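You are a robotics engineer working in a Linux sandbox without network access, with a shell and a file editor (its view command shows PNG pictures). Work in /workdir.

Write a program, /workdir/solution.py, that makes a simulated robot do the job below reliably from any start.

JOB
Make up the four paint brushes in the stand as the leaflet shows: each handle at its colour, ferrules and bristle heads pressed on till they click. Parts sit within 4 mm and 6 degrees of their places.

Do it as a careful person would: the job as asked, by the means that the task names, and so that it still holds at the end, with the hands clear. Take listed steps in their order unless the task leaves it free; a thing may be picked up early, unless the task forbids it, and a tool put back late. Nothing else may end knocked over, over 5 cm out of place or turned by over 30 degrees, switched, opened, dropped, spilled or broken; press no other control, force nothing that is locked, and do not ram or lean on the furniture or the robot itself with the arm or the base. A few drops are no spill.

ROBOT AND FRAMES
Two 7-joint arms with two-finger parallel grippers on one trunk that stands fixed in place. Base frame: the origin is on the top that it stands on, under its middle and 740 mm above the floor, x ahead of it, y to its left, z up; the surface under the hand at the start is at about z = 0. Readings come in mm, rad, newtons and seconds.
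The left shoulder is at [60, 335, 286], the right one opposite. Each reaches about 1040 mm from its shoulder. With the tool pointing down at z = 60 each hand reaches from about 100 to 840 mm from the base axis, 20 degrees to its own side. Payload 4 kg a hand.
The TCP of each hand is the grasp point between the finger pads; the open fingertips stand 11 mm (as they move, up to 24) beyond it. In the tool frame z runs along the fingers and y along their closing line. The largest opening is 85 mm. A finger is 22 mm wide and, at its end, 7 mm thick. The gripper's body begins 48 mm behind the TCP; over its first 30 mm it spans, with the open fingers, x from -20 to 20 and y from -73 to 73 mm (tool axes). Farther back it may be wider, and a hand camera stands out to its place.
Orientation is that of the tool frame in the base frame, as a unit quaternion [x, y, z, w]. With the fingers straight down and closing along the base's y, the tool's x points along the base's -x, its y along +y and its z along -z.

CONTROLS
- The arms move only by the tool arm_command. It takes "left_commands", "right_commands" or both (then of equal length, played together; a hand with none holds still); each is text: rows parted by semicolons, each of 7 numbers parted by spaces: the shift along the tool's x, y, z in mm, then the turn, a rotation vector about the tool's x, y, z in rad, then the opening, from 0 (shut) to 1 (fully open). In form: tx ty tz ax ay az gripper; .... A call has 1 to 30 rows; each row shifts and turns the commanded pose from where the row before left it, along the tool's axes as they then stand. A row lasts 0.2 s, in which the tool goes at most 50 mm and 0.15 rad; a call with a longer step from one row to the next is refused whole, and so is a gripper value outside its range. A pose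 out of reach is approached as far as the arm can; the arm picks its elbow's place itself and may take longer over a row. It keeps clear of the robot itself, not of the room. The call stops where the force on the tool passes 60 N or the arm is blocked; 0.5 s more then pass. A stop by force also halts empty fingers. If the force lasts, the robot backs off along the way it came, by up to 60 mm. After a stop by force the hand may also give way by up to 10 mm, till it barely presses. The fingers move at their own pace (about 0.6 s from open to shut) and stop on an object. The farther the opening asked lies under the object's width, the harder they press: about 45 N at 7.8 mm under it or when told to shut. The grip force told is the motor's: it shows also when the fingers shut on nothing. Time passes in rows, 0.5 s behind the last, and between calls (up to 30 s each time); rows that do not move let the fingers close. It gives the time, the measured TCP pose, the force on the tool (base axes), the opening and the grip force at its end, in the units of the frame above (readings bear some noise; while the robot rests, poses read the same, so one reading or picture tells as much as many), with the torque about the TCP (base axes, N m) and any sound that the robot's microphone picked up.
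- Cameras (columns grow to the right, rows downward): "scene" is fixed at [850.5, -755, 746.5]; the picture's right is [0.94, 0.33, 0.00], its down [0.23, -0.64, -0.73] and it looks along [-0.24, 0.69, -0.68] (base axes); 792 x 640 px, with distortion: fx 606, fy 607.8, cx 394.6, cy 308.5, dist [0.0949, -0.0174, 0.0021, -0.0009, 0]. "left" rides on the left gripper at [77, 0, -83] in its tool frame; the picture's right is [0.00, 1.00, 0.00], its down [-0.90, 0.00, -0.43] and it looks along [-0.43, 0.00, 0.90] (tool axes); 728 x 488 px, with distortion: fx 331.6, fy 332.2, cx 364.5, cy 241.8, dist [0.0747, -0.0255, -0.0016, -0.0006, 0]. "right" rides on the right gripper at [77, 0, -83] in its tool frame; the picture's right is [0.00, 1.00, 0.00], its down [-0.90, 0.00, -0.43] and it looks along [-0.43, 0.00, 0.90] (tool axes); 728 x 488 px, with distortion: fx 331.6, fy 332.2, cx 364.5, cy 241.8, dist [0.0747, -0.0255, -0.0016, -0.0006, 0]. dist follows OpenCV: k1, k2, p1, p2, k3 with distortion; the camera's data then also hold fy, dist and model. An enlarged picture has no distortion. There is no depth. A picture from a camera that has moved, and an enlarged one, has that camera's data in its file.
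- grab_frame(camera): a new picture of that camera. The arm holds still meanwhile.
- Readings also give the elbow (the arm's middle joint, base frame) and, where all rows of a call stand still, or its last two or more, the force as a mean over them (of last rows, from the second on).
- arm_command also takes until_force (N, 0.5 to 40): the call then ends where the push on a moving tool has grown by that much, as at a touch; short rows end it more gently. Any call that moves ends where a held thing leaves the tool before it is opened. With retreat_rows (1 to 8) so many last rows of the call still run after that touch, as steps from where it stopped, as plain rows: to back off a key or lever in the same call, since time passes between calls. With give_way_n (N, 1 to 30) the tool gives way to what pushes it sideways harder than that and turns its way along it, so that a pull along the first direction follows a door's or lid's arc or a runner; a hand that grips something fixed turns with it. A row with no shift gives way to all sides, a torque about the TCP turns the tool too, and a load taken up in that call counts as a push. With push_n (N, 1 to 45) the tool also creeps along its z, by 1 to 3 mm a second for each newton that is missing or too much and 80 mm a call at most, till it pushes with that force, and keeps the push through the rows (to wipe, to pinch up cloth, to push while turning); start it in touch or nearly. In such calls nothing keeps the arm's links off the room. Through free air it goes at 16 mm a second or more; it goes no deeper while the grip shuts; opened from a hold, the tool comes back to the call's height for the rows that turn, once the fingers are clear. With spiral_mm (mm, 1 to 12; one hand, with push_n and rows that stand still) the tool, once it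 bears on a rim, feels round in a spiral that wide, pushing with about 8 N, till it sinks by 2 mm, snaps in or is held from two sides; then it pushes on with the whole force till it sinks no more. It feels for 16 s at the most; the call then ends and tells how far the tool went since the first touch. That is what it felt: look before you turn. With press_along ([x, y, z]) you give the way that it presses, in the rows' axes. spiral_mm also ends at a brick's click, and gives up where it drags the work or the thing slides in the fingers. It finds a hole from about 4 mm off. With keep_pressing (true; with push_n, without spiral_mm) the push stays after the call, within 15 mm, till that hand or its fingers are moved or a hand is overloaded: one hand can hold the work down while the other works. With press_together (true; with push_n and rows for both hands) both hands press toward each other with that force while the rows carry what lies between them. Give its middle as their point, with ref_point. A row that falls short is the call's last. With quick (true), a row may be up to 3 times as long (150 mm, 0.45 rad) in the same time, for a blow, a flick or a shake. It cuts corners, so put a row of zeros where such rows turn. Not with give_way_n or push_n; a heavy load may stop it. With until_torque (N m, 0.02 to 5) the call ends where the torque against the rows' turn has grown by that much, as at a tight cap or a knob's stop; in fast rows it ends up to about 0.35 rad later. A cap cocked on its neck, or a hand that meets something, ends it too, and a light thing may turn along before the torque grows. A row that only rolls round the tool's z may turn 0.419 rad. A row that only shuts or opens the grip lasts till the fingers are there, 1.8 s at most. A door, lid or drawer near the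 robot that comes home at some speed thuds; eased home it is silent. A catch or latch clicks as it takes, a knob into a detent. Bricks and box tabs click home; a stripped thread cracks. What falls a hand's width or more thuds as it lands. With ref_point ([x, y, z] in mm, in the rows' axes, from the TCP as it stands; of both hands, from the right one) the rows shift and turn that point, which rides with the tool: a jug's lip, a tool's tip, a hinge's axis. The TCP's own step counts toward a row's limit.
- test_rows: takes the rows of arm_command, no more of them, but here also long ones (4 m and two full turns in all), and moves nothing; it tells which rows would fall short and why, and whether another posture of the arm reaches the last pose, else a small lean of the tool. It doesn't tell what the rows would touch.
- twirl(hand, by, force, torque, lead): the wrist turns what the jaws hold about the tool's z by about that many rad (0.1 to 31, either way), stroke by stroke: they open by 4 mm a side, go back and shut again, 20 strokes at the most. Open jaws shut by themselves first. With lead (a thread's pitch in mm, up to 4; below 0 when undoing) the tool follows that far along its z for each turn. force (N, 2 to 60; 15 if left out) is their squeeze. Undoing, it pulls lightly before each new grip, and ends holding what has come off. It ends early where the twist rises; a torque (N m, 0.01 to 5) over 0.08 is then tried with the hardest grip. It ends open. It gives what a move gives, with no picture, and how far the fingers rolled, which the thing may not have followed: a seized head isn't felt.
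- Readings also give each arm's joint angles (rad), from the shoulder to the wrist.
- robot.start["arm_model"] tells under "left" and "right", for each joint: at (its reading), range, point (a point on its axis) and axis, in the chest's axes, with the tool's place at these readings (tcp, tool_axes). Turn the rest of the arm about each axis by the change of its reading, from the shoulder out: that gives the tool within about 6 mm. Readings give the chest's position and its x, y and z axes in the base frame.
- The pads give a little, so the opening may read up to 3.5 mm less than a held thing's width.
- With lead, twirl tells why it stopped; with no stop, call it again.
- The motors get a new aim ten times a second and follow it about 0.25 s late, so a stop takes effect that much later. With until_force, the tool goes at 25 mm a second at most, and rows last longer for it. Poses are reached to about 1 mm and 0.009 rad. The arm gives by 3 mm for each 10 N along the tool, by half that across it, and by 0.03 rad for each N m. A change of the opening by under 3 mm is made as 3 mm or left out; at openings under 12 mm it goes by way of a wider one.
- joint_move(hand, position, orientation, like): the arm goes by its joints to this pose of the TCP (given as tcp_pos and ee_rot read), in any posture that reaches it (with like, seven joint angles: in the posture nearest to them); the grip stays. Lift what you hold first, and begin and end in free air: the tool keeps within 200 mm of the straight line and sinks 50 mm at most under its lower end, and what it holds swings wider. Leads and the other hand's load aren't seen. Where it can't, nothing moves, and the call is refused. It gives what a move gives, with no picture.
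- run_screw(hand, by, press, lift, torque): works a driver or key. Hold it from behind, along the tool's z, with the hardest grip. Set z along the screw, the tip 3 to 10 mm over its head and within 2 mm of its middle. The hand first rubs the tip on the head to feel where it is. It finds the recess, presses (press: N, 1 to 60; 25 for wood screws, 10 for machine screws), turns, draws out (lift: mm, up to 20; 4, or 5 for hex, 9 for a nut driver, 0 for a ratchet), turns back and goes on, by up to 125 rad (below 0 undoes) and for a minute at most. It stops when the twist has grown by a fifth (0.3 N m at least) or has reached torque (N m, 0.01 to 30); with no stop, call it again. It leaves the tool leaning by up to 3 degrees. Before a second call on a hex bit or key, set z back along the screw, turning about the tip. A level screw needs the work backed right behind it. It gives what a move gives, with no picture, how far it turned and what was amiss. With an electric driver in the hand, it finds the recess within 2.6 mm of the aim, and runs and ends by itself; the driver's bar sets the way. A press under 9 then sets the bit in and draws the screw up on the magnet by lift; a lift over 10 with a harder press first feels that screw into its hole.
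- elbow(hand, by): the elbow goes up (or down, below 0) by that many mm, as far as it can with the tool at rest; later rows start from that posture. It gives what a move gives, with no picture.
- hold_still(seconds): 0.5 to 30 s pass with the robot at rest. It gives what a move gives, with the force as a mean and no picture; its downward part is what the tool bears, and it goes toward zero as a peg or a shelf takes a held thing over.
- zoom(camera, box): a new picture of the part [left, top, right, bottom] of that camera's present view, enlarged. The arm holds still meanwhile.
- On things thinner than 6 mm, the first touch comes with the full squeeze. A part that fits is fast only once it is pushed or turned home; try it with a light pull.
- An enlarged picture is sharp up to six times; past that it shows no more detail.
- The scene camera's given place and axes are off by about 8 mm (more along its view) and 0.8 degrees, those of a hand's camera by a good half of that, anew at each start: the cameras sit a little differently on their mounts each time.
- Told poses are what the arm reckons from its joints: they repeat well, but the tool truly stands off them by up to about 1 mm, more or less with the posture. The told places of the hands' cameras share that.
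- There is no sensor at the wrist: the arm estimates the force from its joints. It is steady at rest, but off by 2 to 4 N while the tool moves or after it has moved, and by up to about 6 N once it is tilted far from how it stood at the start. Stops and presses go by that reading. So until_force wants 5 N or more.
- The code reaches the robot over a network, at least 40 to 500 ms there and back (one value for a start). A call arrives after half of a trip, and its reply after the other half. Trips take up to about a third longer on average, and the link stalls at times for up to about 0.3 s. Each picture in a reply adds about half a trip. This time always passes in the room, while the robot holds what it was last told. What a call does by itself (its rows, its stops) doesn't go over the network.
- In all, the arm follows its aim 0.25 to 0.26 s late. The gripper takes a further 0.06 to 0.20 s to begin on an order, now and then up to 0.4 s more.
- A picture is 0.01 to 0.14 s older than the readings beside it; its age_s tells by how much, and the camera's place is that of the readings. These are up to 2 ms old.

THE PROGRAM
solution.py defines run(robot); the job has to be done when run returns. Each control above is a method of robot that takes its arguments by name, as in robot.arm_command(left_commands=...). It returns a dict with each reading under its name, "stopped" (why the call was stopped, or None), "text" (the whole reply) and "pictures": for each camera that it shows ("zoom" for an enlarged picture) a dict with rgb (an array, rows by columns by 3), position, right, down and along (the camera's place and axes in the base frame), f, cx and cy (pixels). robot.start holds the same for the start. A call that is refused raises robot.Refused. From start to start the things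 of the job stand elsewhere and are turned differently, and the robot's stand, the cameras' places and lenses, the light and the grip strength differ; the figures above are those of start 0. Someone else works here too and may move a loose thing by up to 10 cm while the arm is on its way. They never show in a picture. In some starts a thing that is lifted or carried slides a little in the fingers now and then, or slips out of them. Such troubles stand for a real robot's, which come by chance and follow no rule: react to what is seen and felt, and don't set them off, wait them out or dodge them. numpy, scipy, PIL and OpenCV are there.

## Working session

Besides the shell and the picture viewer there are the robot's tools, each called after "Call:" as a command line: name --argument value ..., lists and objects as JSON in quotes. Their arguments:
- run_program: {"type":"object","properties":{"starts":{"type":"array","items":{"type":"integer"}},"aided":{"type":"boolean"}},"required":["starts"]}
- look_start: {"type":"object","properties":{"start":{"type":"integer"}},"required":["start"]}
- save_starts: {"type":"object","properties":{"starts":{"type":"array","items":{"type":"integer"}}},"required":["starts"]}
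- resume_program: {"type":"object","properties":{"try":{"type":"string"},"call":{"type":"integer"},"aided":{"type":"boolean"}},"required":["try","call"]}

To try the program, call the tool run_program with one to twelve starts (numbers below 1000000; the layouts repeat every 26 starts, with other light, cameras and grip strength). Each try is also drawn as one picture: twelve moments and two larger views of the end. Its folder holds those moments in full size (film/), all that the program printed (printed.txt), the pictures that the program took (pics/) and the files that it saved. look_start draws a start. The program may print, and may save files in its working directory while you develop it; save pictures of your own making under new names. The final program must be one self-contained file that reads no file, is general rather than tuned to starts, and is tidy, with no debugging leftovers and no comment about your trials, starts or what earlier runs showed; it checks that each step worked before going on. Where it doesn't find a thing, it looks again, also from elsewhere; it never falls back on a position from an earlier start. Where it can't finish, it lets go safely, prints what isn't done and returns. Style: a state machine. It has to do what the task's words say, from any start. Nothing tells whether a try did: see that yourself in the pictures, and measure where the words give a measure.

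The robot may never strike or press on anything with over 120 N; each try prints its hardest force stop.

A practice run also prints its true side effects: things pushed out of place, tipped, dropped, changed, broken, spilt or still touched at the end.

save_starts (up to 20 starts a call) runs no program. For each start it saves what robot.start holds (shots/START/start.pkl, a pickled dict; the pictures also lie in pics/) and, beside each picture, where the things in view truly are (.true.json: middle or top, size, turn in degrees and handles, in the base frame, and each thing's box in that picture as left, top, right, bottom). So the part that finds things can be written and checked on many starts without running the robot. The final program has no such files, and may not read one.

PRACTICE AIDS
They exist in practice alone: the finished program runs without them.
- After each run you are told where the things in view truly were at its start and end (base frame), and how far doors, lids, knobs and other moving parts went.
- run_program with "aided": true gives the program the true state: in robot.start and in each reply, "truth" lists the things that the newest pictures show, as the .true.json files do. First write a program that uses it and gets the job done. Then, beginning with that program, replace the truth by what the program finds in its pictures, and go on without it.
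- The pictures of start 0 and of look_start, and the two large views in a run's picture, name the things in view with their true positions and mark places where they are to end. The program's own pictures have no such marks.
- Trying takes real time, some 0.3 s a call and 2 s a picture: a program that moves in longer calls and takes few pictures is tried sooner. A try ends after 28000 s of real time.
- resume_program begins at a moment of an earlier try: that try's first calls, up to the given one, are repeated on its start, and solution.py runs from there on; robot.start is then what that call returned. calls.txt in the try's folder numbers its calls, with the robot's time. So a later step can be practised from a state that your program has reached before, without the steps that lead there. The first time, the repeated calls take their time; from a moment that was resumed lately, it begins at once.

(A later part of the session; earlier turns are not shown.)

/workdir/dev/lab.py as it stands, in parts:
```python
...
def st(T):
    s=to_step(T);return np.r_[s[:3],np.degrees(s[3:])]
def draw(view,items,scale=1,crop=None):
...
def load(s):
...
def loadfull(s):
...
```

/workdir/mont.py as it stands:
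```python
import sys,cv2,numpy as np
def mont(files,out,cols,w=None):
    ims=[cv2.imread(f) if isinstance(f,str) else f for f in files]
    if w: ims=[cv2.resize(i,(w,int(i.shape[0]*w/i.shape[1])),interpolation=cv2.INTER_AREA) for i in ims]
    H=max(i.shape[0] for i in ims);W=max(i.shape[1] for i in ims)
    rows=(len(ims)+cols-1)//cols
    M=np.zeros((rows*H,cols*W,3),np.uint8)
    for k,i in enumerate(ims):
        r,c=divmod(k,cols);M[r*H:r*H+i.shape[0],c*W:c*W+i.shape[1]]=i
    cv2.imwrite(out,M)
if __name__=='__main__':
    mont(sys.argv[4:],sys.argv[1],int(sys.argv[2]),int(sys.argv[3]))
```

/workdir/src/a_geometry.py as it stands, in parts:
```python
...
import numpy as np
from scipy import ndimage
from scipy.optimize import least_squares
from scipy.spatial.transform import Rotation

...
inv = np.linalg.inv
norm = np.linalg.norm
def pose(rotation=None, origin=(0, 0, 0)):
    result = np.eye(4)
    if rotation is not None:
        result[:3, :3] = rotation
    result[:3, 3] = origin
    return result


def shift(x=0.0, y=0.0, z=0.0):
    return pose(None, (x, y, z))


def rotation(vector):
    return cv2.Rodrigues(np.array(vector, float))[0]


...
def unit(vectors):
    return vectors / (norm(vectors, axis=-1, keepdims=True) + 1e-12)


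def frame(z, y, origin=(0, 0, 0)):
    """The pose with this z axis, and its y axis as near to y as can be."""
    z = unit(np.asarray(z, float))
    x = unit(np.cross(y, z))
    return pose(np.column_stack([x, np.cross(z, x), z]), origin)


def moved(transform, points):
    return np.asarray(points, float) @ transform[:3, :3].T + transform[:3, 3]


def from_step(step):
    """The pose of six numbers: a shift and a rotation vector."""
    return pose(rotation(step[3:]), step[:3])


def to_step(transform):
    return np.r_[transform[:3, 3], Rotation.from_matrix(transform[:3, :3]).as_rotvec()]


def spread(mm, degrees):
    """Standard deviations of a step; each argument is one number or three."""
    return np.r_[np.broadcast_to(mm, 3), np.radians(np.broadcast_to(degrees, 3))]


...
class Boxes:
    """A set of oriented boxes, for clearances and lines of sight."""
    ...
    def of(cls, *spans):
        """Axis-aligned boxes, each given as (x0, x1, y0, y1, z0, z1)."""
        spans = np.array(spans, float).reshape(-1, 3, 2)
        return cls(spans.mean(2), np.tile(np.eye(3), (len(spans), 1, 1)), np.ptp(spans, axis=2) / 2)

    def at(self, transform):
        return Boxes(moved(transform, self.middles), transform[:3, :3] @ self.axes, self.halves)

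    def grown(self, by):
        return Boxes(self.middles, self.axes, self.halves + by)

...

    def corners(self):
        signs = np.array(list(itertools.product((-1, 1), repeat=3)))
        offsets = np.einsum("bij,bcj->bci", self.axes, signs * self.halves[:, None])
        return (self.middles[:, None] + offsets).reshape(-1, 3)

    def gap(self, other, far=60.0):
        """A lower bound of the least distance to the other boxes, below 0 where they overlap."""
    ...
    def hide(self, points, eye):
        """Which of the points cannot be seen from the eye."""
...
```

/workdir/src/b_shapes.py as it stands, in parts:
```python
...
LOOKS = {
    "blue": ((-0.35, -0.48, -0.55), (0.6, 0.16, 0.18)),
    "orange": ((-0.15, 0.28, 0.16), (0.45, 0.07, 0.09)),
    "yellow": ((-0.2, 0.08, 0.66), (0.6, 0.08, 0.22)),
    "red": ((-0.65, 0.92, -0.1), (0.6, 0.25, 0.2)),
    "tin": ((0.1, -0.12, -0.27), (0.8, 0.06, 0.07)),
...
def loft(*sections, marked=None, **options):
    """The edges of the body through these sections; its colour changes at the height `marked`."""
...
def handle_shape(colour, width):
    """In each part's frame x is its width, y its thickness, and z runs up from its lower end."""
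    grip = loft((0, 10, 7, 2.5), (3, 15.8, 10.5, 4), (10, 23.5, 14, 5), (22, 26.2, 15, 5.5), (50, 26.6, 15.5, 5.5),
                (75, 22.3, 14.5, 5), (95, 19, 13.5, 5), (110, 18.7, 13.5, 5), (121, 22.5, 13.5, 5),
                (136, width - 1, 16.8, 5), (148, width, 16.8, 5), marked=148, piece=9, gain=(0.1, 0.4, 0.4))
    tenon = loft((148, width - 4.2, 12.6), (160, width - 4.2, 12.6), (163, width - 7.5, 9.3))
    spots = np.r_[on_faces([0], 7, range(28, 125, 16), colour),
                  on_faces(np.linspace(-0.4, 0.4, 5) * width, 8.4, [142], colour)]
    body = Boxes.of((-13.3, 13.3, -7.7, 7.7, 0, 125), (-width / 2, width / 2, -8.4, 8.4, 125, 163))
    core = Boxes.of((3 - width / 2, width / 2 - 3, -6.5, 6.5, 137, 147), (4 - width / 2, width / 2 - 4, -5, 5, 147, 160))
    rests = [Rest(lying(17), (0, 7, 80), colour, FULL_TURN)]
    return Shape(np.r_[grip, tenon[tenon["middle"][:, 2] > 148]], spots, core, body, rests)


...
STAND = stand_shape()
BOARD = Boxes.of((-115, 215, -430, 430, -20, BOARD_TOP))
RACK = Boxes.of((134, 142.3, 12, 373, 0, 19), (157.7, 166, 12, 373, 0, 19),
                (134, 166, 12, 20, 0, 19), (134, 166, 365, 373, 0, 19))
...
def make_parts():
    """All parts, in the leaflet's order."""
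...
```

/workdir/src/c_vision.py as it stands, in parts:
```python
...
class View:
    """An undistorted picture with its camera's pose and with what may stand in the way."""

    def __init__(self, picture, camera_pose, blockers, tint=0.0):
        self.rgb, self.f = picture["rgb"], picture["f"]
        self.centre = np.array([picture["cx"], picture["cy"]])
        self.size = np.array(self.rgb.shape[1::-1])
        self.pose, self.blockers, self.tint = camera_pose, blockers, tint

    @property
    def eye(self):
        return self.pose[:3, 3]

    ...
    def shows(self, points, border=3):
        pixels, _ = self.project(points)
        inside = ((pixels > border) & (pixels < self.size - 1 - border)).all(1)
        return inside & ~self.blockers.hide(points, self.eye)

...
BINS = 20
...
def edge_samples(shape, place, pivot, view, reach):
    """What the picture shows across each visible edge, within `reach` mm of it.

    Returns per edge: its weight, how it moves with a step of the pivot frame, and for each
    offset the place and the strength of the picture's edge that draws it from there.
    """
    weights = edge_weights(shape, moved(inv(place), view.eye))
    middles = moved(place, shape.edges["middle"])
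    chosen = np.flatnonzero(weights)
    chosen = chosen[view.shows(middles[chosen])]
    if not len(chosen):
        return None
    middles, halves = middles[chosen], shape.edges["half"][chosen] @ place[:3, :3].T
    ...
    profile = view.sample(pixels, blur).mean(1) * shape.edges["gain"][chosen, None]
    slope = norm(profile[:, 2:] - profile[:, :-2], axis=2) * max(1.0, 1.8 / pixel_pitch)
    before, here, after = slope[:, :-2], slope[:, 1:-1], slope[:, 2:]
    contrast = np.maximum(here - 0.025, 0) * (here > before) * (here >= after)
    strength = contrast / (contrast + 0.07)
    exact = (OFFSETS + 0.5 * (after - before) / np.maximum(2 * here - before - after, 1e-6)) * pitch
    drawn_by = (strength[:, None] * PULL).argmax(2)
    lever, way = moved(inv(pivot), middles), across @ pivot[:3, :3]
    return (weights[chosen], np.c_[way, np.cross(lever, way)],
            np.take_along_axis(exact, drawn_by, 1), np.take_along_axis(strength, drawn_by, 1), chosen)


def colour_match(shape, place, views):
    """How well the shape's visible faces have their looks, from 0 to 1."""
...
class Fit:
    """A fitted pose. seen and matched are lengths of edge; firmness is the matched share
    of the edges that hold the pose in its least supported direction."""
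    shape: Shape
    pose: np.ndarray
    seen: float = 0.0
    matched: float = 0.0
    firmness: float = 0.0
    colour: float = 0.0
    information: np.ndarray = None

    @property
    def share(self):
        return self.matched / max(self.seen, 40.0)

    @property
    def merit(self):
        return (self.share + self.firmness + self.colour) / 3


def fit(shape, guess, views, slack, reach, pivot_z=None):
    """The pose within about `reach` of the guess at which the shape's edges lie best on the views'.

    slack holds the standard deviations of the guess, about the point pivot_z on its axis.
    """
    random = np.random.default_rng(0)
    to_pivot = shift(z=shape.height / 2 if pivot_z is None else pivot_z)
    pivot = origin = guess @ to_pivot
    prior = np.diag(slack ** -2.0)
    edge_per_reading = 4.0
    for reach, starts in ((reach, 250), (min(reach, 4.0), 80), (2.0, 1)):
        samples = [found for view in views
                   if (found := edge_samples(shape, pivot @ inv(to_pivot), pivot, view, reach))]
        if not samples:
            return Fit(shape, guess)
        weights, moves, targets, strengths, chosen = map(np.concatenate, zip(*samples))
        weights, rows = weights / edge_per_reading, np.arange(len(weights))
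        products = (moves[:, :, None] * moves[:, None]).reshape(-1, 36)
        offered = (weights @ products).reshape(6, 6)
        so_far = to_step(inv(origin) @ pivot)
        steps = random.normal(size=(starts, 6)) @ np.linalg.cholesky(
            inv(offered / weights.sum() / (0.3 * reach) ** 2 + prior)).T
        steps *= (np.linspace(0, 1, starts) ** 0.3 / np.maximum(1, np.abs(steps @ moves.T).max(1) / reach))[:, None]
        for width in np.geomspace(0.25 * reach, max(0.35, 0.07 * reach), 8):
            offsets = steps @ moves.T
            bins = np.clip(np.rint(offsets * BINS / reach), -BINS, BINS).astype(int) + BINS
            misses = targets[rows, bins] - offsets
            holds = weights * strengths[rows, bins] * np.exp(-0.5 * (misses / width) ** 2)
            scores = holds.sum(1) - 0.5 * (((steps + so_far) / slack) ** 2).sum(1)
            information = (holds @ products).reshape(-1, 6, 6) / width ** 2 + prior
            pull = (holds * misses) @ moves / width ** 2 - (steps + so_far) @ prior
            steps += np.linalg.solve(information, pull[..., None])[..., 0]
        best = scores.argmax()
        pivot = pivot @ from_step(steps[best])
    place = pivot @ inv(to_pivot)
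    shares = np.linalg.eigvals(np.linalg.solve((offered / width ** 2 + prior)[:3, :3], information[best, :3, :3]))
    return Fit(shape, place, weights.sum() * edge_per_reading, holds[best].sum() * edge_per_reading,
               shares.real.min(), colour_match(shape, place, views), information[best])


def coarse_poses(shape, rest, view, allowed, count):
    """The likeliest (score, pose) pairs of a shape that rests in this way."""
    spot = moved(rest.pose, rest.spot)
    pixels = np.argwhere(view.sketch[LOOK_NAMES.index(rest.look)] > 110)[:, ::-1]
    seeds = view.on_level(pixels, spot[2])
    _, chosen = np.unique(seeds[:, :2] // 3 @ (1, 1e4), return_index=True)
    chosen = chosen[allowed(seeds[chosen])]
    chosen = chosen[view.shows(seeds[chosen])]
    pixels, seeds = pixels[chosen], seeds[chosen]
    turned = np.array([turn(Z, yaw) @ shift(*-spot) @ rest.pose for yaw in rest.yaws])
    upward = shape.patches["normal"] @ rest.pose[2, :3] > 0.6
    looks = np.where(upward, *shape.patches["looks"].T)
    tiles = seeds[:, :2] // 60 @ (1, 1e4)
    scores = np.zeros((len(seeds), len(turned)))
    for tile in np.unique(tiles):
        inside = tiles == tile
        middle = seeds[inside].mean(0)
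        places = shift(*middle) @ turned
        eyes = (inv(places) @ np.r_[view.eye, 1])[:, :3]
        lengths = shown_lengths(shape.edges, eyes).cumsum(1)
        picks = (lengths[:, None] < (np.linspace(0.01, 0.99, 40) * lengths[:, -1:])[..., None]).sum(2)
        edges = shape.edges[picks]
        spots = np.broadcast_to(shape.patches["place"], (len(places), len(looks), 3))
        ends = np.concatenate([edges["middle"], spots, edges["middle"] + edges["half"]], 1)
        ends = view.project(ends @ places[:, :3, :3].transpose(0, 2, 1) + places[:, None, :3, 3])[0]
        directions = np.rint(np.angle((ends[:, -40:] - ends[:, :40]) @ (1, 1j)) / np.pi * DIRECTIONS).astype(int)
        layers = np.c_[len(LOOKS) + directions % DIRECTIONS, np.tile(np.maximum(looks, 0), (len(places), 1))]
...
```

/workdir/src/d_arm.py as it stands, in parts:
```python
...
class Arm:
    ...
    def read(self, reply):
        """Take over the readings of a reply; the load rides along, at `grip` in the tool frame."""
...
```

```bash
cd /workdir && python - <<'EOF'
s=open('/workdir/src/c_vision.py').read()
s=s.replace('''    """An undistorted picture with its camera's pose and with what may stand in the way."""

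    def __init__(self, picture, camera_pose, blockers, tint=0.0):''','''    """An undistorted picture with its camera's pose, true to `doubt` mm, and what stands in the way."""

    def __init__(self, picture, camera_pose, blockers, tint=0.0, doubt=0.01):''')
s=s.replace("self.pose, self.blockers, self.tint = camera_pose, blockers, tint","self.pose, self.blockers, self.tint, self.doubt = camera_pose, blockers, tint, doubt")
s=s.replace('''    Returns per edge: its weight, how it moves with a step of the pivot frame, and for each
    offset the place and the strength of the picture's edge that draws it from there.''','''    Returns per edge: its weight, its outward way, how it moves with a step of the pivot frame and
    with a slip of the picture, and for each offset the place and the strength of the picture's
    edge that draws it from there.''')
s=s.replace('''    return (weights[chosen], np.c_[way, np.cross(lever, way)],
            np.take_along_axis(exact, drawn_by, 1), np.take_along_axis(strength, drawn_by, 1), chosen)''','''    outward = way * np.sign((way * (shape.edges["middle"][chosen] - shape.height / 2 * Z)).sum(1, keepdims=True))
    return (weights[chosen], outward, np.c_[way, np.cross(lever, way)], np.take_along_axis(exact, drawn_by, 1),
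            np.take_along_axis(strength, drawn_by, 1), across @ view.pose[:3, :2])''')
s=s.replace('''    Returns per edge: its weight, its outward way, how it moves with a step of the pivot frame and
    with a slip of the picture, and for each offset the place and the strength of the picture's
    edge that draws it from there.''','''    Returns per edge: its weight; its outward way; how it moves with a step of the pivot frame;
    for each offset the place and the strength of the picture's edge that draws it from there;
    and how it moves with a sideways slip of the camera.''')
a=s.index('def fit(');b=s.index('def coarse_poses')
s=s[:a]+'''def fit(shape, guess, views, slack, reach, pivot_z=None):
    """The pose within about `reach` of the guess at which the shape's edges lie best on the views'.

    slack holds the standard deviations of the guess, about the point pivot_z on its axis.
    Many random starts run downhill at once; each view may slip sideways by its doubt.
    """
    random = np.random.default_rng(0)
    to_pivot = shift(z=shape.height / 2 if pivot_z is None else pivot_z)
    slack = np.r_[slack, np.repeat([view.doubt for view in views], 2)]
    prior, state, pivot = np.diag(slack ** -2.0), np.zeros(len(slack)), guess @ to_pivot
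    edge_per_reading = 4.0
    for reach, starts in ((reach, 200), (min(reach, 4.0), 60), (2.0, 1)):
        samples = []
        for k, view in enumerate(views):
            slipped = shift(*view.pose[:3, :2] @ state[6 + 2 * k:8 + 2 * k]) @ pivot
            if found := edge_samples(shape, slipped @ inv(to_pivot), slipped, view, reach):
                samples.append((*found[:-1], np.kron(np.eye(len(views))[k], found[-1])))
        if not samples:
            return Fit(shape, guess)
        weights, outward, moves, targets, strengths, slips = map(np.concatenate, zip(*samples))
        moves, readings, rows = np.c_[moves, slips], weights / edge_per_reading, np.arange(len(weights))
        scatter = inv(moves.T * weights @ moves / weights.sum() / (0.3 * reach) ** 2 + prior)
        steps = random.normal(size=(starts, len(slack))) @ np.linalg.cholesky(scatter).T
        steps *= (np.linspace(0, 1, starts) ** 0.3 / np.maximum(1, np.abs(steps @ moves.T).max(1) / reach))[:, None]
        for width in np.geomspace(0.25 * reach, max(0.35, 0.07 * reach), 8):
            offsets = steps @ moves.T
            bins = np.clip(np.rint(offsets * BINS / reach), -BINS, BINS).astype(int) + BINS
            misses = targets[rows, bins] - offsets
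            holds = readings * strengths[rows, bins] * np.exp(-0.5 * (misses / width) ** 2)
            scores = holds.sum(1) - 0.5 * (((steps + state) / slack) ** 2).sum(1)
            kept = np.argsort(-scores)[:max(1, int(0.75 * len(steps)))]
            steps, holds, misses = steps[kept], holds[kept], misses[kept]
            information = moves.T * holds[:, None] @ moves / width ** 2 + prior
            pull = (holds * misses) @ moves / width ** 2 - (steps + state) @ prior
            steps += np.linalg.solve(information, pull[..., None])[..., 0]
        state += steps[0]
        pivot = guess @ to_pivot @ from_step(state[:6])
    place, matched = pivot @ inv(to_pivot), holds[0] * edge_per_reading
    sides = np.maximum(np.c_[outward, -outward], 0) ** 4
    return Fit(shape, place, weights.sum(), matched.sum(), ((matched @ sides + 6) / (weights @ sides + 10)).min(),
               colour_match(shape, place, views), inv(information[0])[:6, :6])


'''+s[b:]
s=s.replace('''    """A fitted pose. seen and matched are lengths of edge; firmness is the matched share
    of the edges that hold the pose in its least supported direction."""''','''    """A fitted pose. seen and matched are lengths of edge; firmness is the matched share on the worst side."""''')
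s=s.replace("information: np.ndarray = None","covariance: np.ndarray = None")
s=s.replace('''    for tile in np.unique(tiles):
        inside = tiles == tile
''','''    for tile in np.unique(tiles):
        inside = tiles == tile
        if inside.sum() < 3:
            continue
''')
s=s.rstrip()+'''


RESTING_SLACK = spread(4, 9)
FAIR_MERIT, SURE_MERIT = 0.56, 0.72


def search(shapes, views, allowed):
    """Find one loose part for each entry of `shapes`; returns the fits of those that show."""
    def overlap(shape, place, other):
        return shape.body.at(place).gap(other.shape.body.at(other.pose)) < -4

    def unclaimed(shape, place, claims):
        return (sum(claim.shape is shape for claim in claims) < shapes.count(shape)
                and not any(overlap(shape, place, claim) for claim in claims))

    guesses = [(score, shape, place) for shape in set(shapes) for rest in shape.rests for view in views
               for score, place in coarse_poses(shape, rest, view, allowed, 25)]
    fits, claims, tries = [], [], dict.fromkeys(shapes, 0)
    for _, shape, place in sorted(guesses, key=lambda guess: -guess[0]):
        if tries[shape] < 14 and unclaimed(shape, place, [claim for claim in claims if claim.merit > SURE_MERIT]):
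            tries[shape] += 1
            fits.append(fit(shape, place, views, RESTING_SLACK, 8))
            if FAIR_MERIT - 0.1 < fits[-1].merit < SURE_MERIT:
                fits.append(fit(shape, fits[-1].pose, views, RESTING_SLACK, 7))
            claims = []
            for found in sorted(fits, key=lambda found: -found.merit):
                if found.merit > FAIR_MERIT and unclaimed(found.shape, found.pose, claims):
                    claims.append(found)
    search.fits = fits  #DEV
    return claims


def solve_mounts(sightings, guess):
    """The stand's pose and each camera's true pose in its told frame, from (camera, view, fit) sightings."""
    cameras = list(dict.fromkeys(camera for camera, _, _ in sightings))
    top = shift(z=STAND_TOP)
    arm_error = np.diag(spread(0.35, 0.06) ** 2)
    whiteners = [np.linalg.cholesky(inv(found.covariance + arm_error)).T for _, _, found in sightings]

    def unpack(numbers):
        stand, *errors = map(from_step, numbers.reshape(-1, 6))
        return guess @ stand, dict(zip(cameras, errors))

    def residuals(numbers):
        stand, errors = unpack(numbers)
        misses = [whitener @ to_step(inv(stand @ top) @ view.pose @ errors[camera] @ inv(view.pose) @ found.pose @ top)
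                  for whitener, (camera, view, found) in zip(whiteners, sightings)]
        slack = np.r_[spread((50, 50, 0.7), (0.06, 0.06, 10)), np.tile(spread(5, 0.4), len(cameras))]
        return np.concatenate([numbers / slack, *misses])

    plain = least_squares(residuals, np.zeros(6 + 6 * len(cameras))).x
    return unpack(least_squares(residuals, plain, loss="cauchy", f_scale=2.5).x)

'''
open('/workdir/src/c_vision.py','w').write(s)
EOF
cat > dev/t7.py <<'EOF'
exec(open('/workdir/dev/lab.py').read())
out={}
def level(T): return frame(Z,T[:3,1],moved(T,70*Z)*(1,1,0))
for s in (0,4,6,8,17,25):
    d=load(s);sg=[]
    g=d['B']@from_step([9,-10,0,0,0,.015])
    for x in d['data']:
        if x['tag']=='cal':
            v=View(x['pic'],x['view'].pose,x['view'].blockers,(5.1,.14,.31))
            t0=time.time();cs=coarse_poses(STAND,STAND.rests[0],v,lambda p:norm(p[:,:2]-g[:2,3],axis=1)<130,2)
            f=fit(STAND,cs[0][1],[v],spread(6,1),10,70);sg.append((x['cam'],v,f));print('%.2f|%.2f %.2f %.2f'%(cs[0][0],f.share,f.firmness,f.colour),end='  ')
    print(time.time()-t0)
    B,E=solve_mounts(sg,level(sg[0][2].pose));print(s,st(inv(d['B'])@B),*[st(e) for e in E.values()])
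    V=[x['view'] for x in d['data'][:4]]
    f=fit(STAND,B,V,spread(12,1),30,70);f=fit(STAND,f.pose,V,spread(12,1),8,70)
    E['scene']=inv(V[0].pose)@B@inv(f.pose)@V[0].pose;print('   scene %.2f %.2f'%(f.share,f.firmness),st(E['scene']))
    out[s]=dict(B=B,**E)
pickle.dump(out,open('dev/cal.pkl','wb'))
EOF
cat > dev/t6.py <<'EOF'
exec(open('/workdir/dev/lab.py').read())
parts=make_parts();N={p.shape:p for p in parts}
for s in map(int,sys.argv[2:]):
    d=loadfull(s);B=d['B'];V=[x['view'] for x in d['data'] if x['tag']=='over']
    for v in V: v.doubt=.7
    def allowed(p):
        q=moved(inv(B),p);return (abs(q[:,0]-70)<200)&(abs(q[:,1])<520)
    t0=time.time();cl=search([p.shape for p in parts],eval(sys.argv[1]),allowed)
    def desc(f):
        p=N[f.shape];c=moved(f.pose,Z*p.shape.height/2);t=min(d['truth'],key=lambda t:norm(c-t['centre']));e=norm(c-t['centre'])
        ok=all(w in t['name'] for w in p.name.split()[-2:]) and e<6
        return ok,'%s%s %.2f e%.0f'%('' if ok else '!!',p.name[:2]+p.name.split()[-1][:2],f.merit,e)
    print(s,'%.1fs'%(time.time()-t0),len(search.fits),len(cl),*[desc(f)[1] for f in cl],sep=' | ')
    print('      false',*[desc(f)[1] for f in sorted(search.fits,key=lambda f:-f.merit) if not desc(f)[0]][:4],sep=' | ')
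EOF
python dev/t7.py; python dev/t6.py V 0 4 6 8 17 25;  python dev/t6.py 'V[3:]' 0 4 6 8 17 25
```

```text
0.67|0.87 0.60 0.92  0.65|0.86 0.60 0.88  0.64|0.85 0.65 0.70  0.68|0.88 0.60 0.96  0.68|0.88 0.60 0.88  0.66|0.85 0.60 0.88  0.61|0.84 0.60 0.85  0.62|0.82 0.64 0.65  0.65|0.83 0.60 0.90  0.66|0.85 0.60 0.85  0.65|0.86 0.60 0.83  0.15399742126464844
0 [-0.45 -0.04  0.08 -0.02  0.08 -0.16] [ 6.14  4.64  1.34  0.34 -0.03 -0.38] [ 1.15  3.37  1.31  0.03 -0.09 -0.07]
   scene 0.79 0.71 [ 4.47 -2.88  7.42 -0.41  0.06  0.35]
0.73|0.86 0.60 0.89  0.63|0.85 0.60 0.86  0.67|0.86 0.60 0.93  0.66|0.86 0.60 0.86  0.61|0.88 0.60 0.82  0.70|0.87 0.60 0.91  0.66|0.82 0.64 0.71  0.72|0.87 0.60 0.95  0.63|0.87 0.60 0.81  0.58|0.85 0.60 0.71  0.14110827445983887
4 [ 0.03  0.29 -0.48 -0.01  0.06 -0.28] [ 2.21  1.28 -0.35  0.    0.37  0.37] [ 6.65  3.52  2.23  0.21  0.01 -0.16]
   scene 0.79 0.62 [ 0.63  1.28 -7.38 -0.67  0.51  0.98]
0.67|0.82 0.60 0.94  0.61|0.77 0.60 0.93  0.59|0.78 0.64 0.70  0.66|0.77 0.60 0.95  0.64|0.79 0.60 0.88  0.63|0.80 0.60 0.88  0.72|0.87 0.60 0.94  0.67|0.84 0.60 0.94  0.66|0.84 0.63 0.69  0.71|0.85 0.60 0.95  0.68|0.86 0.60 0.89  0.69|0.87 0.60 0.89  0.15925097465515137
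6 [ 0.2  -0.51 -0.54 -0.06 -0.06 -0.02] [-1.92 -3.66  7.32 -0.49 -0.09 -0.16] [-1.56 -6.24  1.86 -0.19 -0.3   0.14]
   scene 0.80 0.70 [-3.67 -5.46 22.56 -0.4   0.83 -0.98]
0.71|0.86 0.60 0.97  0.65|0.84 0.60 0.93  0.67|0.83 0.60 0.96  0.65|0.86 0.60 0.90  0.65|0.86 0.60 0.88  0.71|0.87 0.60 0.91  0.62|0.82 0.64 0.67  0.68|0.84 0.60 0.93  0.68|0.87 0.60 0.84  0.62|0.85 0.60 0.72  0.13936114311218262
8 [ 0.87  0.67 -0.23  0.06 -0.09  0.  ] [ 3.81 -8.16  5.   -0.4  -0.35 -0.26] [-5.5   1.96  4.25  0.29  0.24 -0.33]
   scene 0.84 0.77 [-7.88  8.07  8.82 -0.19 -0.61  0.14]
0.65|0.86 0.60 0.86  0.63|0.86 0.60 0.85  0.63|0.84 0.64 0.71  0.64|0.86 0.60 0.85  0.64|0.89 0.60 0.84  0.67|0.86 0.60 0.93  0.64|0.86 0.60 0.91  0.64|0.84 0.64 0.72  0.67|0.85 0.60 0.96  0.65|0.87 0.60 0.91  0.61|0.87 0.60 0.89  0.14361310005187988
17 [-0.5  -0.11  0.31 -0.07  0.1  -0.13] [ 0.6  -2.97  4.89  0.21  0.05  0.19] [ 3.15  2.44 -4.77  0.02  0.26 -0.41]
   scene 0.79 0.73 [-0.28  6.13  0.23 -0.15 -0.12 -0.3 ]
0.62|0.85 0.60 0.84  0.59|0.85 0.60 0.79  0.57|0.81 0.63 0.58  0.61|0.85 0.60 0.85  0.55|0.85 0.60 0.67  0.57|0.88 0.60 0.75  0.60|0.83 0.60 0.75  0.59|0.83 0.60 0.73  0.60|0.84 0.60 0.74  0.56|0.84 0.60 0.66  0.56|0.86 0.60 0.66  0.13915205001831055
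25 [ 0.49  0.4  -0.22 -0.02 -0.02 -0.08] [ 3.88 -2.62 -8.07 -0.48  0.26  0.45] [-1.65 -1.23 -4.2  -0.45 -0.08  0.14]
   scene 0.78 0.67 [ 0.46 -1.71  8.7   0.73 -0.35 -0.22]
0 | 12.6s | 83 | 13 | sehe 0.84 e1 | reha 0.79 e1 | dofe 0.78 e2 | nafe 0.77 e1 | sehe 0.76 e1 | mefe 0.75 e3 | yeha 0.72 e2 | wihe 0.72 e1 | nahe 0.72 e1 | wife 0.71 e2 | mehe 0.71 e1 | blha 0.69 e2 | orha 0.64 e2
      false | !!nahe 0.65 e12 | !!mehe 0.62 e7 | !!mehe 0.61 e7 | !!wife 0.61 e8
4 | 10.1s | 16 | 13 | reha 0.79 e2 | dofe 0.79 e2 | sehe 0.78 e0 | mefe 0.78 e4 | sehe 0.76 e1 | wihe 0.75 e1 | mehe 0.74 e2 | nafe 0.74 e2 | nahe 0.74 e2 | wife 0.73 e3 | yeha 0.72 e1 | blha 0.72 e2 | orha 0.67 e1
      false | !!orha 0.42 e13 | !!orha 0.34 e14
6 | 12.5s | 60 | 13 | dofe 0.78 e1 | wife 0.78 e4 | nafe 0.78 e3 | sehe 0.78 e0 | reha 0.77 e3 | sehe 0.77 e2 | wihe 0.77 e1 | mehe 0.75 e1 | nahe 0.75 e0 | blha 0.71 e2 | yeha 0.70 e1 | orha 0.67 e2 | !!mefe 0.67 e8
      false | !!mefe 0.67 e8 | !!mefe 0.62 e6 | !!mefe 0.59 e7 | !!mefe 0.57 e11
8 | 12.6s | 30 | 13 | sehe 0.82 e2 | sehe 0.81 e1 | wihe 0.80 e2 | nahe 0.78 e1 | mehe 0.78 e2 | wife 0.78 e1 | reha 0.76 e1 | mefe 0.76 e2 | yeha 0.75 e0 | dofe 0.74 e1 | nafe 0.73 e1 | blha 0.70 e1 | orha 0.63 e2
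      false | !!blha 0.45 e15 | !!blha 0.45 e15 | !!orha 0.40 e12 | !!blha 0.39 e18
17 | 11.3s | 26 | 13 | sehe 0.84 e0 | dofe 0.80 e2 | sehe 0.79 e0 | reha 0.78 e1 | wihe 0.77 e1 | nafe 0.76 e3 | mehe 0.76 e1 | nahe 0.75 e2 | blha 0.74 e3 | wife 0.74 e2 | yeha 0.73 e1 | mefe 0.73 e2 | orha 0.67 e3
      false | !!orha 0.43 e7 | !!orha 0.43 e7 | !!orha 0.39 e12 | !!orha 0.38 e13
25 | 18.0s | 148 | 13 | wife 0.81 e2 | reha 0.78 e2 | sehe 0.78 e1 | dofe 0.75 e0 | yeha 0.74 e1 | sehe 0.74 e1 | nafe 0.72 e1 | wihe 0.72 e1 | mehe 0.72 e1 | nahe 0.68 e1 | mefe 0.67 e1 | blha 0.63 e1 | orha 0.62 e1
      false | !!mehe 0.67 e6 | !!mehe 0.66 e7 | !!mehe 0.65 e5 | !!nahe 0.65 e12
0 | 4.4s | 16 | 13 | sehe 0.83 e2 | wife 0.80 e2 | mefe 0.79 e1 | wihe 0.79 e1 | reha 0.79 e1 | sehe 0.78 e1 | nafe 0.77 e1 | nahe 0.76 e1 | dofe 0.76 e2 | mehe 0.75 e1 | blha 0.74 e3 | yeha 0.73 e5 | orha 0.65 e5
      false | !!orha 0.65 e6 | !!orha 0.41 e12 | !!orha 0.36 e16
4 | 5.1s | 45 | 13 | sehe 0.79 e1 | sehe 0.79 e1 | dofe 0.78 e2 | reha 0.78 e3 | wihe 0.77 e2 | nahe 0.77 e1 | wife 0.76 e5 | mehe 0.76 e2 | blha 0.75 e3 | !!mefe 0.75 e11 | yeha 0.71 e5 | nafe 0.69 e4 | !!orha 0.68 e8
      false | !!mefe 0.75 e11 | !!orha 0.68 e8 | !!nafe 0.66 e18 | !!nafe 0.65 e17
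6 | 5.1s | 59 | 13 | sehe 0.79 e1 | sehe 0.78 e1 | nafe 0.78 e3 | dofe 0.77 e1 | wife 0.77 e5 | blha 0.75 e4 | reha 0.75 e5 | yeha 0.74 e0 | nahe 0.73 e2 | !!mefe 0.72 e12 | orha 0.66 e4 | !!wihe 0.65 e80 | !!mehe 0.64 e7
      false | !!mefe 0.72 e12 | !!wihe 0.65 e80 | !!mehe 0.64 e7 | !!mehe 0.64 e8
8 | 4.8s | 40 | 13 | sehe 0.81 e2 | !!mefe 0.80 e7 | dofe 0.79 e2 | sehe 0.78 e1 | wihe 0.78 e2 | nafe 0.78 e5 | reha 0.76 e3 | !!wife 0.75 e6 | blha 0.75 e2 | nahe 0.74 e1 | yeha 0.73 e5 | mehe 0.72 e2 | orha 0.65 e5
      false | !!mefe 0.80 e7 | !!wife 0.75 e6 | !!sehe 0.69 e7 | !!sehe 0.69 e7
17 | 4.8s | 52 | 13 | sehe 0.83 e0 | sehe 0.82 e1 | wife 0.80 e2 | dofe 0.80 e2 | reha 0.79 e2 | blha 0.76 e4 | wihe 0.75 e1 | nafe 0.74 e6 | yeha 0.74 e5 | nahe 0.74 e1 | mehe 0.73 e3 | !!orha 0.67 e6 | !!mefe 0.65 e9
      false | !!mehe 0.68 e5 | !!orha 0.67 e6 | !!mefe 0.65 e9 | !!mefe 0.65 e9
25 | 5.1s | 36 | 13 | nafe 0.81 e3 | sehe 0.81 e1 | reha 0.79 e4 | !!wife 0.78 e14 | mehe 0.77 e3 | nahe 0.77 e2 | wihe 0.76 e2 | mefe 0.74 e1 | yeha 0.73 e3 | dofe 0.73 e1 | blha 0.72 e4 | sehe 0.72 e1 | orha 0.66 e4
      false | !!wife 0.78 e14 | !!wife 0.71 e9 | !!sehe 0.64 e77 | !!sehe 0.60 e77
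```

```bash
cd /workdir && python - <<'EOF'
s=open('/workdir/src/c_vision.py').read()
a=s.index('RESTING_SLACK =');b=s.index('def solve_mounts')
s=s[:a]+'''FAIR_MERIT, SURE_MERIT = 0.55, 0.71


def resting_poses(shape, place, ground):
    """The poses close to this one in which the shape lies still on the ground, a function for heights."""
    middle = moved(place, shape.height / 2 * Z)
    up = max((*place[:3, :3].T, *-place[:3, :3].T), key=lambda axis: axis[2])
    level = turn_onto(up, Z) @ shift(*-middle) @ place
    points = moved(level, shape.body.corners(9))
    points[:, 2] = ground(points + middle) - points[:, 2]
    planes = ConvexHull(points).equations
    planes = planes[planes[:, 2] > 0.75]
    balances = np.array([(0, 0), (4, 0), (-4, 0), (0, 4), (0, -4)])
    heights = -(balances @ planes[:, :2].T + planes[:, 3]) / planes[:, 2]
    planes = planes[heights.argmin(1)]
    distinct = [plane for k, plane in enumerate(planes) if (planes[:k, :3] @ plane[:3] < 0.998).all()]
    return [shift(*middle[:2], -plane[3] / plane[2]) @ turn_onto(Z, plane[:3]) @ level for plane in distinct]


def resting_slack(place, along, about, height, tilt):
    upright = np.arange(3) == np.abs(place[2, :3]).argmax()
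    return spread(np.where(upright, height, along), np.where(upright, about, tilt))


def fit_resting(shape, guess, views, ground, reach=8):
    """Fit a loose part: as it would rest on the ground, or else, at a discount, leaning on something."""
    fits = []
    for place in resting_poses(shape, guess, ground):
        play = (0.3, 0.3) if np.abs(place[2, :3]).max() > 0.999 else (1.0, 2.0)
        fits.append(fit(shape, place, views, resting_slack(place, reach / 2, reach, *play), reach))
    best = max(fits, key=lambda found: found.merit)
    if best.merit < SURE_MERIT:
        leaning = fit(shape, guess, views, spread(4, 9), reach)
        leaning.discount = 0.05
        best = max(best, leaning, key=lambda found: found.merit)
    return best


def search(shapes, views, ground, allowed):
    """Find one loose part for each entry of `shapes`; returns the fits of those that show."""
    fits, claims, sure = [], [], []

    def wanted(shape, rivals):
        return sum(rival.shape is shape for rival in rivals) < shapes.count(shape)

    def vacant(shape, place, rivals):
        return wanted(shape, rivals) and all(shape.body.at(place).gap(rival.boxes()) > -4 for rival in rivals)

    def unexplained(points):
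        return allowed(points) & ~sum((claim.boxes() for claim in sure), Boxes.of()).grown(2).hide(points, view.eye)

    for view in views:
        guesses = [(score, shape, place) for shape in dict.fromkeys(shapes) if wanted(shape, sure)
                   for rest in shape.rests for score, place in coarse_poses(shape, rest, view, unexplained, 25)]
        tries = dict.fromkeys(shapes, 0)
        for _, shape, place in sorted(guesses, key=lambda guess: -guess[0]):
            if tries[shape] < 5 and vacant(shape, place, sure):
                tries[shape] += 1
                fits.append(fit_resting(shape, place, views, ground))
                claims = []
                for found in sorted(fits, key=lambda found: -found.merit):
                    if found.merit > FAIR_MERIT and vacant(found.shape, found.pose, claims):
                        claims.append(found)
                sure = [claim for claim in claims if claim.merit > SURE_MERIT]
    search.fits = fits  #DEV
    return claims


'''+s[b:]
s=s.replace('''    covariance: np.ndarray = None
''','''    covariance: np.ndarray = None
    discount: float = 0.0

    def boxes(self):
        return self.shape.body.at(self.pose)
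''').replace("+ self.colour) / 3","+ self.colour) / 3 - self.discount")
open('/workdir/src/c_vision.py','w').write(s)
s=open('/workdir/src/a_geometry.py').read()
s=s.replace("from scipy import ndimage\n","").replace("from scipy.spatial.transform","from scipy.spatial import ConvexHull\nfrom scipy.spatial.transform")
s=s.replace('''def frame(z''','''def turn_onto(a, b):
    """The least turn that takes one direction to another."""
    return pose(rotation(unit(np.cross(a, b)) * np.arctan2(norm(np.cross(a, b)), a @ b)))


def frame(z''')
s=s.replace('''    def corners(self):
        signs = np.array(list(itertools.product((-1, 1), repeat=3)))
''','''    def corners(self, count=2):
        """The corners, or a grid of so many points along each side."""
        signs = np.stack(np.meshgrid(*[np.linspace(-1, 1, count)] * 3), -1).reshape(-1, 3)
''')
open('/workdir/src/a_geometry.py','w').write(s)
s=open('/workdir/src/b_shapes.py').read()
s=s.replace('''    grip = loft((0, 10''','''    hue_gain = 0.4 / norm(LOOKS[colour][0][1:])
    grip = loft((0, 10''').replace("gain=(0.1, 0.4, 0.4)","gain=(0.15, hue_gain, hue_gain)")
open('/workdir/src/b_shapes.py','w').write(s)
s=open('/workdir/dev/t6.py').read()
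s=s.replace("    t0=time.time();cl=","""    def ground(p):
        G=BOARD+RACK+STAND.body;q=moved(inv(B),p)
        return ((abs(q[:,None,:2]-G.middles[:,:2])<G.halves[:,:2]).all(2)*(G.middles+G.halves)[:,2]).max(1)
    V=V[::-1]
    t0=time.time();cl=""").replace("eval(sys.argv[1]),allowed","eval(sys.argv[1]),ground,allowed")
open('/workdir/dev/t6.py','w').write(s)
EOF
export OPENBLAS_NUM_THREADS=1; python dev/t6.py V 0 4 6 8 17 25 > o1.txt &  python dev/t6.py 'V[:2]' 0 4 6 8 17 25; wait; cat o1.txt
```

```text
Traceback (most recent call last):
  File "/workdir/dev/t6.py", line 12, in <module>
    t0=time.time();cl=search([p.shape for p in parts],eval(sys.argv[1]),ground,allowed)
                      ~~~~~~^^^^^^^^^^^^^^^^^^^^^^^^^^^^^^^^^^^^^^^^^^^^^^^^^^^^^^^^^^^
  File "c_vision", line 308, in search
  File "c_vision", line 277, in fit_resting
  File "c_vision", line 264, in resting_poses
ValueError: attempt to get argmin of an empty sequence
Traceback (most recent call last):
  File "/workdir/dev/t6.py", line 12, in <module>
    t0=time.time();cl=search([p.shape for p in parts],eval(sys.argv[1]),ground,allowed)
                      ~~~~~~^^^^^^^^^^^^^^^^^^^^^^^^^^^^^^^^^^^^^^^^^^^^^^^^^^^^^^^^^^^
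  File "c_vision", line 308, in search
  File "c_vision", line 277, in fit_resting
  File "c_vision", line 264, in resting_poses
ValueError: attempt to get argmin of an empty sequence
```

```bash
cd /workdir && python - <<'EOF'
s=open('/workdir/src/c_vision.py').read()
a=s.index('    points[:, 2] = ground(');b=s.index('    distinct = [')
s=s[:a]+'''    supports = ground(points + middle)
    flat = np.r_[Z, points[:, 2].min() - np.percentile(supports, 30, method="lower")]
    planes = np.vstack([ConvexHull(np.c_[points[:, :2], supports - points[:, 2]]).equations, flat])
    planes = planes[planes[:, 2] > 0.75]
    balances = np.array([(0, 0), (4, 0), (-4, 0), (0, 4), (0, -4)])
    heights = -(balances @ planes[:, :2].T + planes[:, 3]) / planes[:, 2]
    heights[:, -1] = np.inf
    planes = np.vstack([planes[heights.argmin(1)], flat])
'''+s[b:]
s=s.replace("if (planes[:k, :3] @ plane[:3] < 0.998).all()]","if (norm((planes[:k] - plane) * (25, 25, 0, 1), axis=1) > 1.5).all()]")
open('/workdir/src/c_vision.py','w').write(s)
EOF
export OPENBLAS_NUM_THREADS=1; python dev/t6.py V 0 4 6 8 17 25 > o1.txt &  python dev/t6.py 'V[:2]' 0 4 6 8 17 25; wait; cat o1.txt
```

```text
0 | 5.0s | 35 | 13 | sehe 0.82 e1 | reha 0.79 e1 | sehe 0.78 e1 | wihe 0.78 e1 | nahe 0.76 e1 | mehe 0.76 e1 | dofe 0.75 e1 | mefe 0.75 e1 | nafe 0.75 e1 | wife 0.75 e2 | blha 0.75 e2 | yeha 0.73 e1 | orha 0.71 e2
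      false | !!wihe 0.51 e113 | !!sehe 0.50 e17 | !!mehe 0.49 e111 | !!nahe 0.47 e22
4 | 6.1s | 52 | 13 | sehe 0.79 e1 | reha 0.78 e1 | dofe 0.78 e2 | wihe 0.78 e1 | wife 0.77 e2 | nahe 0.77 e1 | blha 0.76 e2 | sehe 0.75 e2 | mehe 0.75 e1 | yeha 0.74 e1 | orha 0.70 e1 | !!mefe 0.70 e11 | nafe 0.66 e2
      false | !!mefe 0.70 e11 | !!nafe 0.61 e18 | !!mefe 0.60 e111 | !!mefe 0.59 e67
6 | 5.4s | 42 | 13 | sehe 0.78 e1 | sehe 0.76 e1 | dofe 0.75 e1 | blha 0.74 e1 | nafe 0.74 e1 | wife 0.74 e1 | mefe 0.74 e4 | yeha 0.74 e0 | nahe 0.73 e1 | reha 0.72 e1 | orha 0.71 e1 | wihe 0.70 e1 | mehe 0.70 e2
      false | !!mehe 0.64 e5 | !!nahe 0.64 e18 | !!mehe 0.59 e7 | !!wihe 0.57 e128
8 | 4.8s | 33 | 13 | sehe 0.81 e1 | wihe 0.78 e2 | wife 0.78 e2 | reha 0.78 e1 | sehe 0.77 e2 | blha 0.75 e1 | yeha 0.75 e1 | !!mefe 0.74 e7 | nafe 0.74 e5 | nahe 0.73 e1 | dofe 0.73 e1 | mehe 0.72 e1 | orha 0.72 e1
      false | !!mefe 0.74 e7 | !!nahe 0.58 e5 | !!mehe 0.51 e106 | !!wihe 0.49 e111
17 | 5.1s | 45 | 13 | sehe 0.83 e1 | sehe 0.82 e0 | wife 0.80 e1 | dofe 0.79 e1 | reha 0.78 e1 | wihe 0.76 e1 | blha 0.75 e2 | yeha 0.73 e1 | nahe 0.73 e1 | orha 0.73 e1 | nafe 0.72 e1 | mehe 0.71 e1 | mefe 0.67 e2
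      false | !!sehe 0.71 e16 | !!mehe 0.70 e10 | !!nahe 0.65 e21 | !!mefe 0.63 e6
25 | 4.9s | 32 | 13 | sehe 0.79 e1 | reha 0.78 e2 | nahe 0.77 e1 | wife 0.76 e1 | nafe 0.76 e3 | wihe 0.76 e2 | yeha 0.75 e1 | mehe 0.75 e1 | blha 0.74 e1 | dofe 0.74 e1 | mefe 0.73 e0 | orha 0.72 e0 | sehe 0.71 e1
      false | !!wihe 0.60 e23 | !!sehe 0.59 e64 | !!nahe 0.52 e84 | !!wihe 0.51 e106
0 | 15.0s | 97 | 13 | sehe 0.83 e1 | reha 0.79 e1 | dofe 0.78 e2 | sehe 0.76 e1 | nafe 0.75 e1 | orha 0.73 e2 | yeha 0.73 e1 | wihe 0.72 e1 | wife 0.71 e1 | nahe 0.71 e1 | mefe 0.71 e3 | blha 0.71 e2 | mehe 0.71 e1
      false | !!mefe 0.65 e4 | !!mefe 0.65 e4 | !!mefe 0.57 e5 | !!mefe 0.57 e5
4 | 5.6s | 32 | 13 | sehe 0.81 e1 | reha 0.78 e2 | dofe 0.78 e2 | wihe 0.77 e1 | sehe 0.77 e1 | nahe 0.75 e1 | mehe 0.75 e1 | nafe 0.75 e2 | wife 0.74 e2 | yeha 0.74 e1 | blha 0.74 e2 | mefe 0.73 e1 | orha 0.73 e1
      false | !!wihe 0.49 e109 | !!mehe 0.47 e105 | !!mehe 0.47 e81 | !!sehe 0.44 e98
6 | 7.6s | 38 | 13 | sehe 0.78 e1 | dofe 0.78 e1 | mefe 0.77 e1 | nafe 0.77 e1 | sehe 0.77 e1 | wihe 0.77 e1 | orha 0.76 e1 | mehe 0.76 e1 | nahe 0.75 e1 | reha 0.73 e1 | wife 0.73 e1 | yeha 0.71 e1 | blha 0.71 e0
      false | !!mehe 0.61 e9 | !!nahe 0.59 e11 | !!sehe 0.56 e13 | !!sehe 0.51 e21
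8 | 7.8s | 45 | 13 | sehe 0.81 e2 | sehe 0.81 e1 | wihe 0.80 e2 | mehe 0.78 e1 | nahe 0.78 e1 | wife 0.78 e1 | reha 0.77 e1 | yeha 0.77 e0 | nafe 0.74 e1 | dofe 0.73 e1 | mefe 0.73 e1 | blha 0.71 e1 | orha 0.70 e1
      false | !!nahe 0.56 e7 | !!wihe 0.49 e111 | !!nahe 0.48 e88 | !!sehe 0.48 e89
17 | 6.2s | 36 | 13 | sehe 0.84 e0 | dofe 0.79 e1 | sehe 0.78 e0 | wihe 0.77 e1 | reha 0.77 e1 | nahe 0.76 e1 | wife 0.76 e1 | mehe 0.75 e1 | yeha 0.75 e1 | blha 0.75 e3 | !!mefe 0.75 e10 | nafe 0.74 e1 | orha 0.74 e2
      false | !!mefe 0.75 e10 | !!mehe 0.63 e7 | !!nahe 0.62 e19 | !!sehe 0.60 e13
25 | 23.0s | 142 | 13 | wife 0.80 e1 | reha 0.79 e1 | sehe 0.79 e2 | yeha 0.76 e1 | dofe 0.74 e1 | sehe 0.72 e1 | nafe 0.72 e1 | wihe 0.71 e2 | mehe 0.70 e1 | orha 0.69 e1 | mefe 0.67 e0 | blha 0.66 e1 | nahe 0.65 e1
      false | !!nahe 0.62 e18 | !!mehe 0.62 e1 | !!nahe 0.62 e18 | !!mefe 0.62 e63
```

```bash
cd /workdir && cat >> dev/lab.py <<'EOF'
def mkground(B):
    def ground(p):
        G=BOARD+RACK+STAND.body;q=moved(inv(B),p)
        return ((abs(q[:,None,:2]-G.middles[:,:2])<G.halves[:,:2]).all(2)*(G.middles+G.halves)[:,2]).max(1)
    def allowed(p):
        q=moved(inv(B),p);return (abs(q[:,0]-70)<200)&(abs(q[:,1])<520)
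    return ground,allowed
EOF
cat > dev/t8.py <<'EOF'
exec(open('/workdir/dev/lab.py').read())
parts=make_parts();ims=[]
for s,n in ((0,5),(4,2),(8,2),(17,5)):
    d=loadfull(s);B=d['B'];V=[x['view'] for x in d['data'] if x['tag']=='over'][::-1]
    for v in V: v.doubt=.7
    cl=search([p.shape for p in parts[4:8]],V[:n],*mkground(B))
    f=[f for f in cl if f.shape is parts[6].shape][0];print(s,f.share,f.firmness,f.colour,f.discount,moved(f.pose,17*Z),f.pose[2,:3],[t for t in d['truth'] if 'medium tin' in t['name']])
    for v in V:
        if v.shows(f.boxes().corners()).any(): ims.append(draw(v,[(f.shape,f.pose,(0,255,0))],4,380))
mont(ims,'m1.png',4)
EOF
python dev/t8.py
```

```text
0 0.7082202536730163 0.5842617830906329 0.9864510810893515 0.05 [ 572.03 -181.52   15.24] [0.01 1.   0.07] [{'name': 'medium tin ferrule', 'centre': [573.0, -183.0, 18.0], 'size': [54.0, 17.0, 34.0], 'yaw': 140.0, 'tilt': 90, 'foot_top_z': [9.0, 26.0]}]
4 0.7773690755152459 0.6001383196679615 0.9235008580344063 0.05 [699.79  53.04  37.59] [ 0.99  0.12 -0.01] [{'name': 'medium tin ferrule', 'centre': [453.0, -79.0, 18.0], 'size': [54.0, 17.0, 34.0], 'yaw': -109.0, 'tilt': 90, 'foot_top_z': [9.0, 26.0]}]
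8 0.8124938661634987 0.6045134385669184 0.9631626516580581 0.05 [ 479.78 -193.85   11.52] [-0.02  1.    0.04] [{'name': 'medium tin ferrule', 'centre': [477.0, -193.0, 18.0], 'size': [54.0, 17.0, 34.0], 'yaw': 62.0, 'tilt': 90, 'foot_top_z': [9.0, 26.0]}]
17 0.7221316184563733 0.5757666616028155 0.939680758742399 0.0 [ 691.52 -212.99    8.47] [0. 1. 0.] [{'name': 'medium tin ferrule', 'centre': [694.0, -215.0, 18.0], 'size': [54.0, 17.0, 34.0], 'yaw': 141.0, 'tilt': 90, 'foot_top_z': [9.0, 26.0]}]
```

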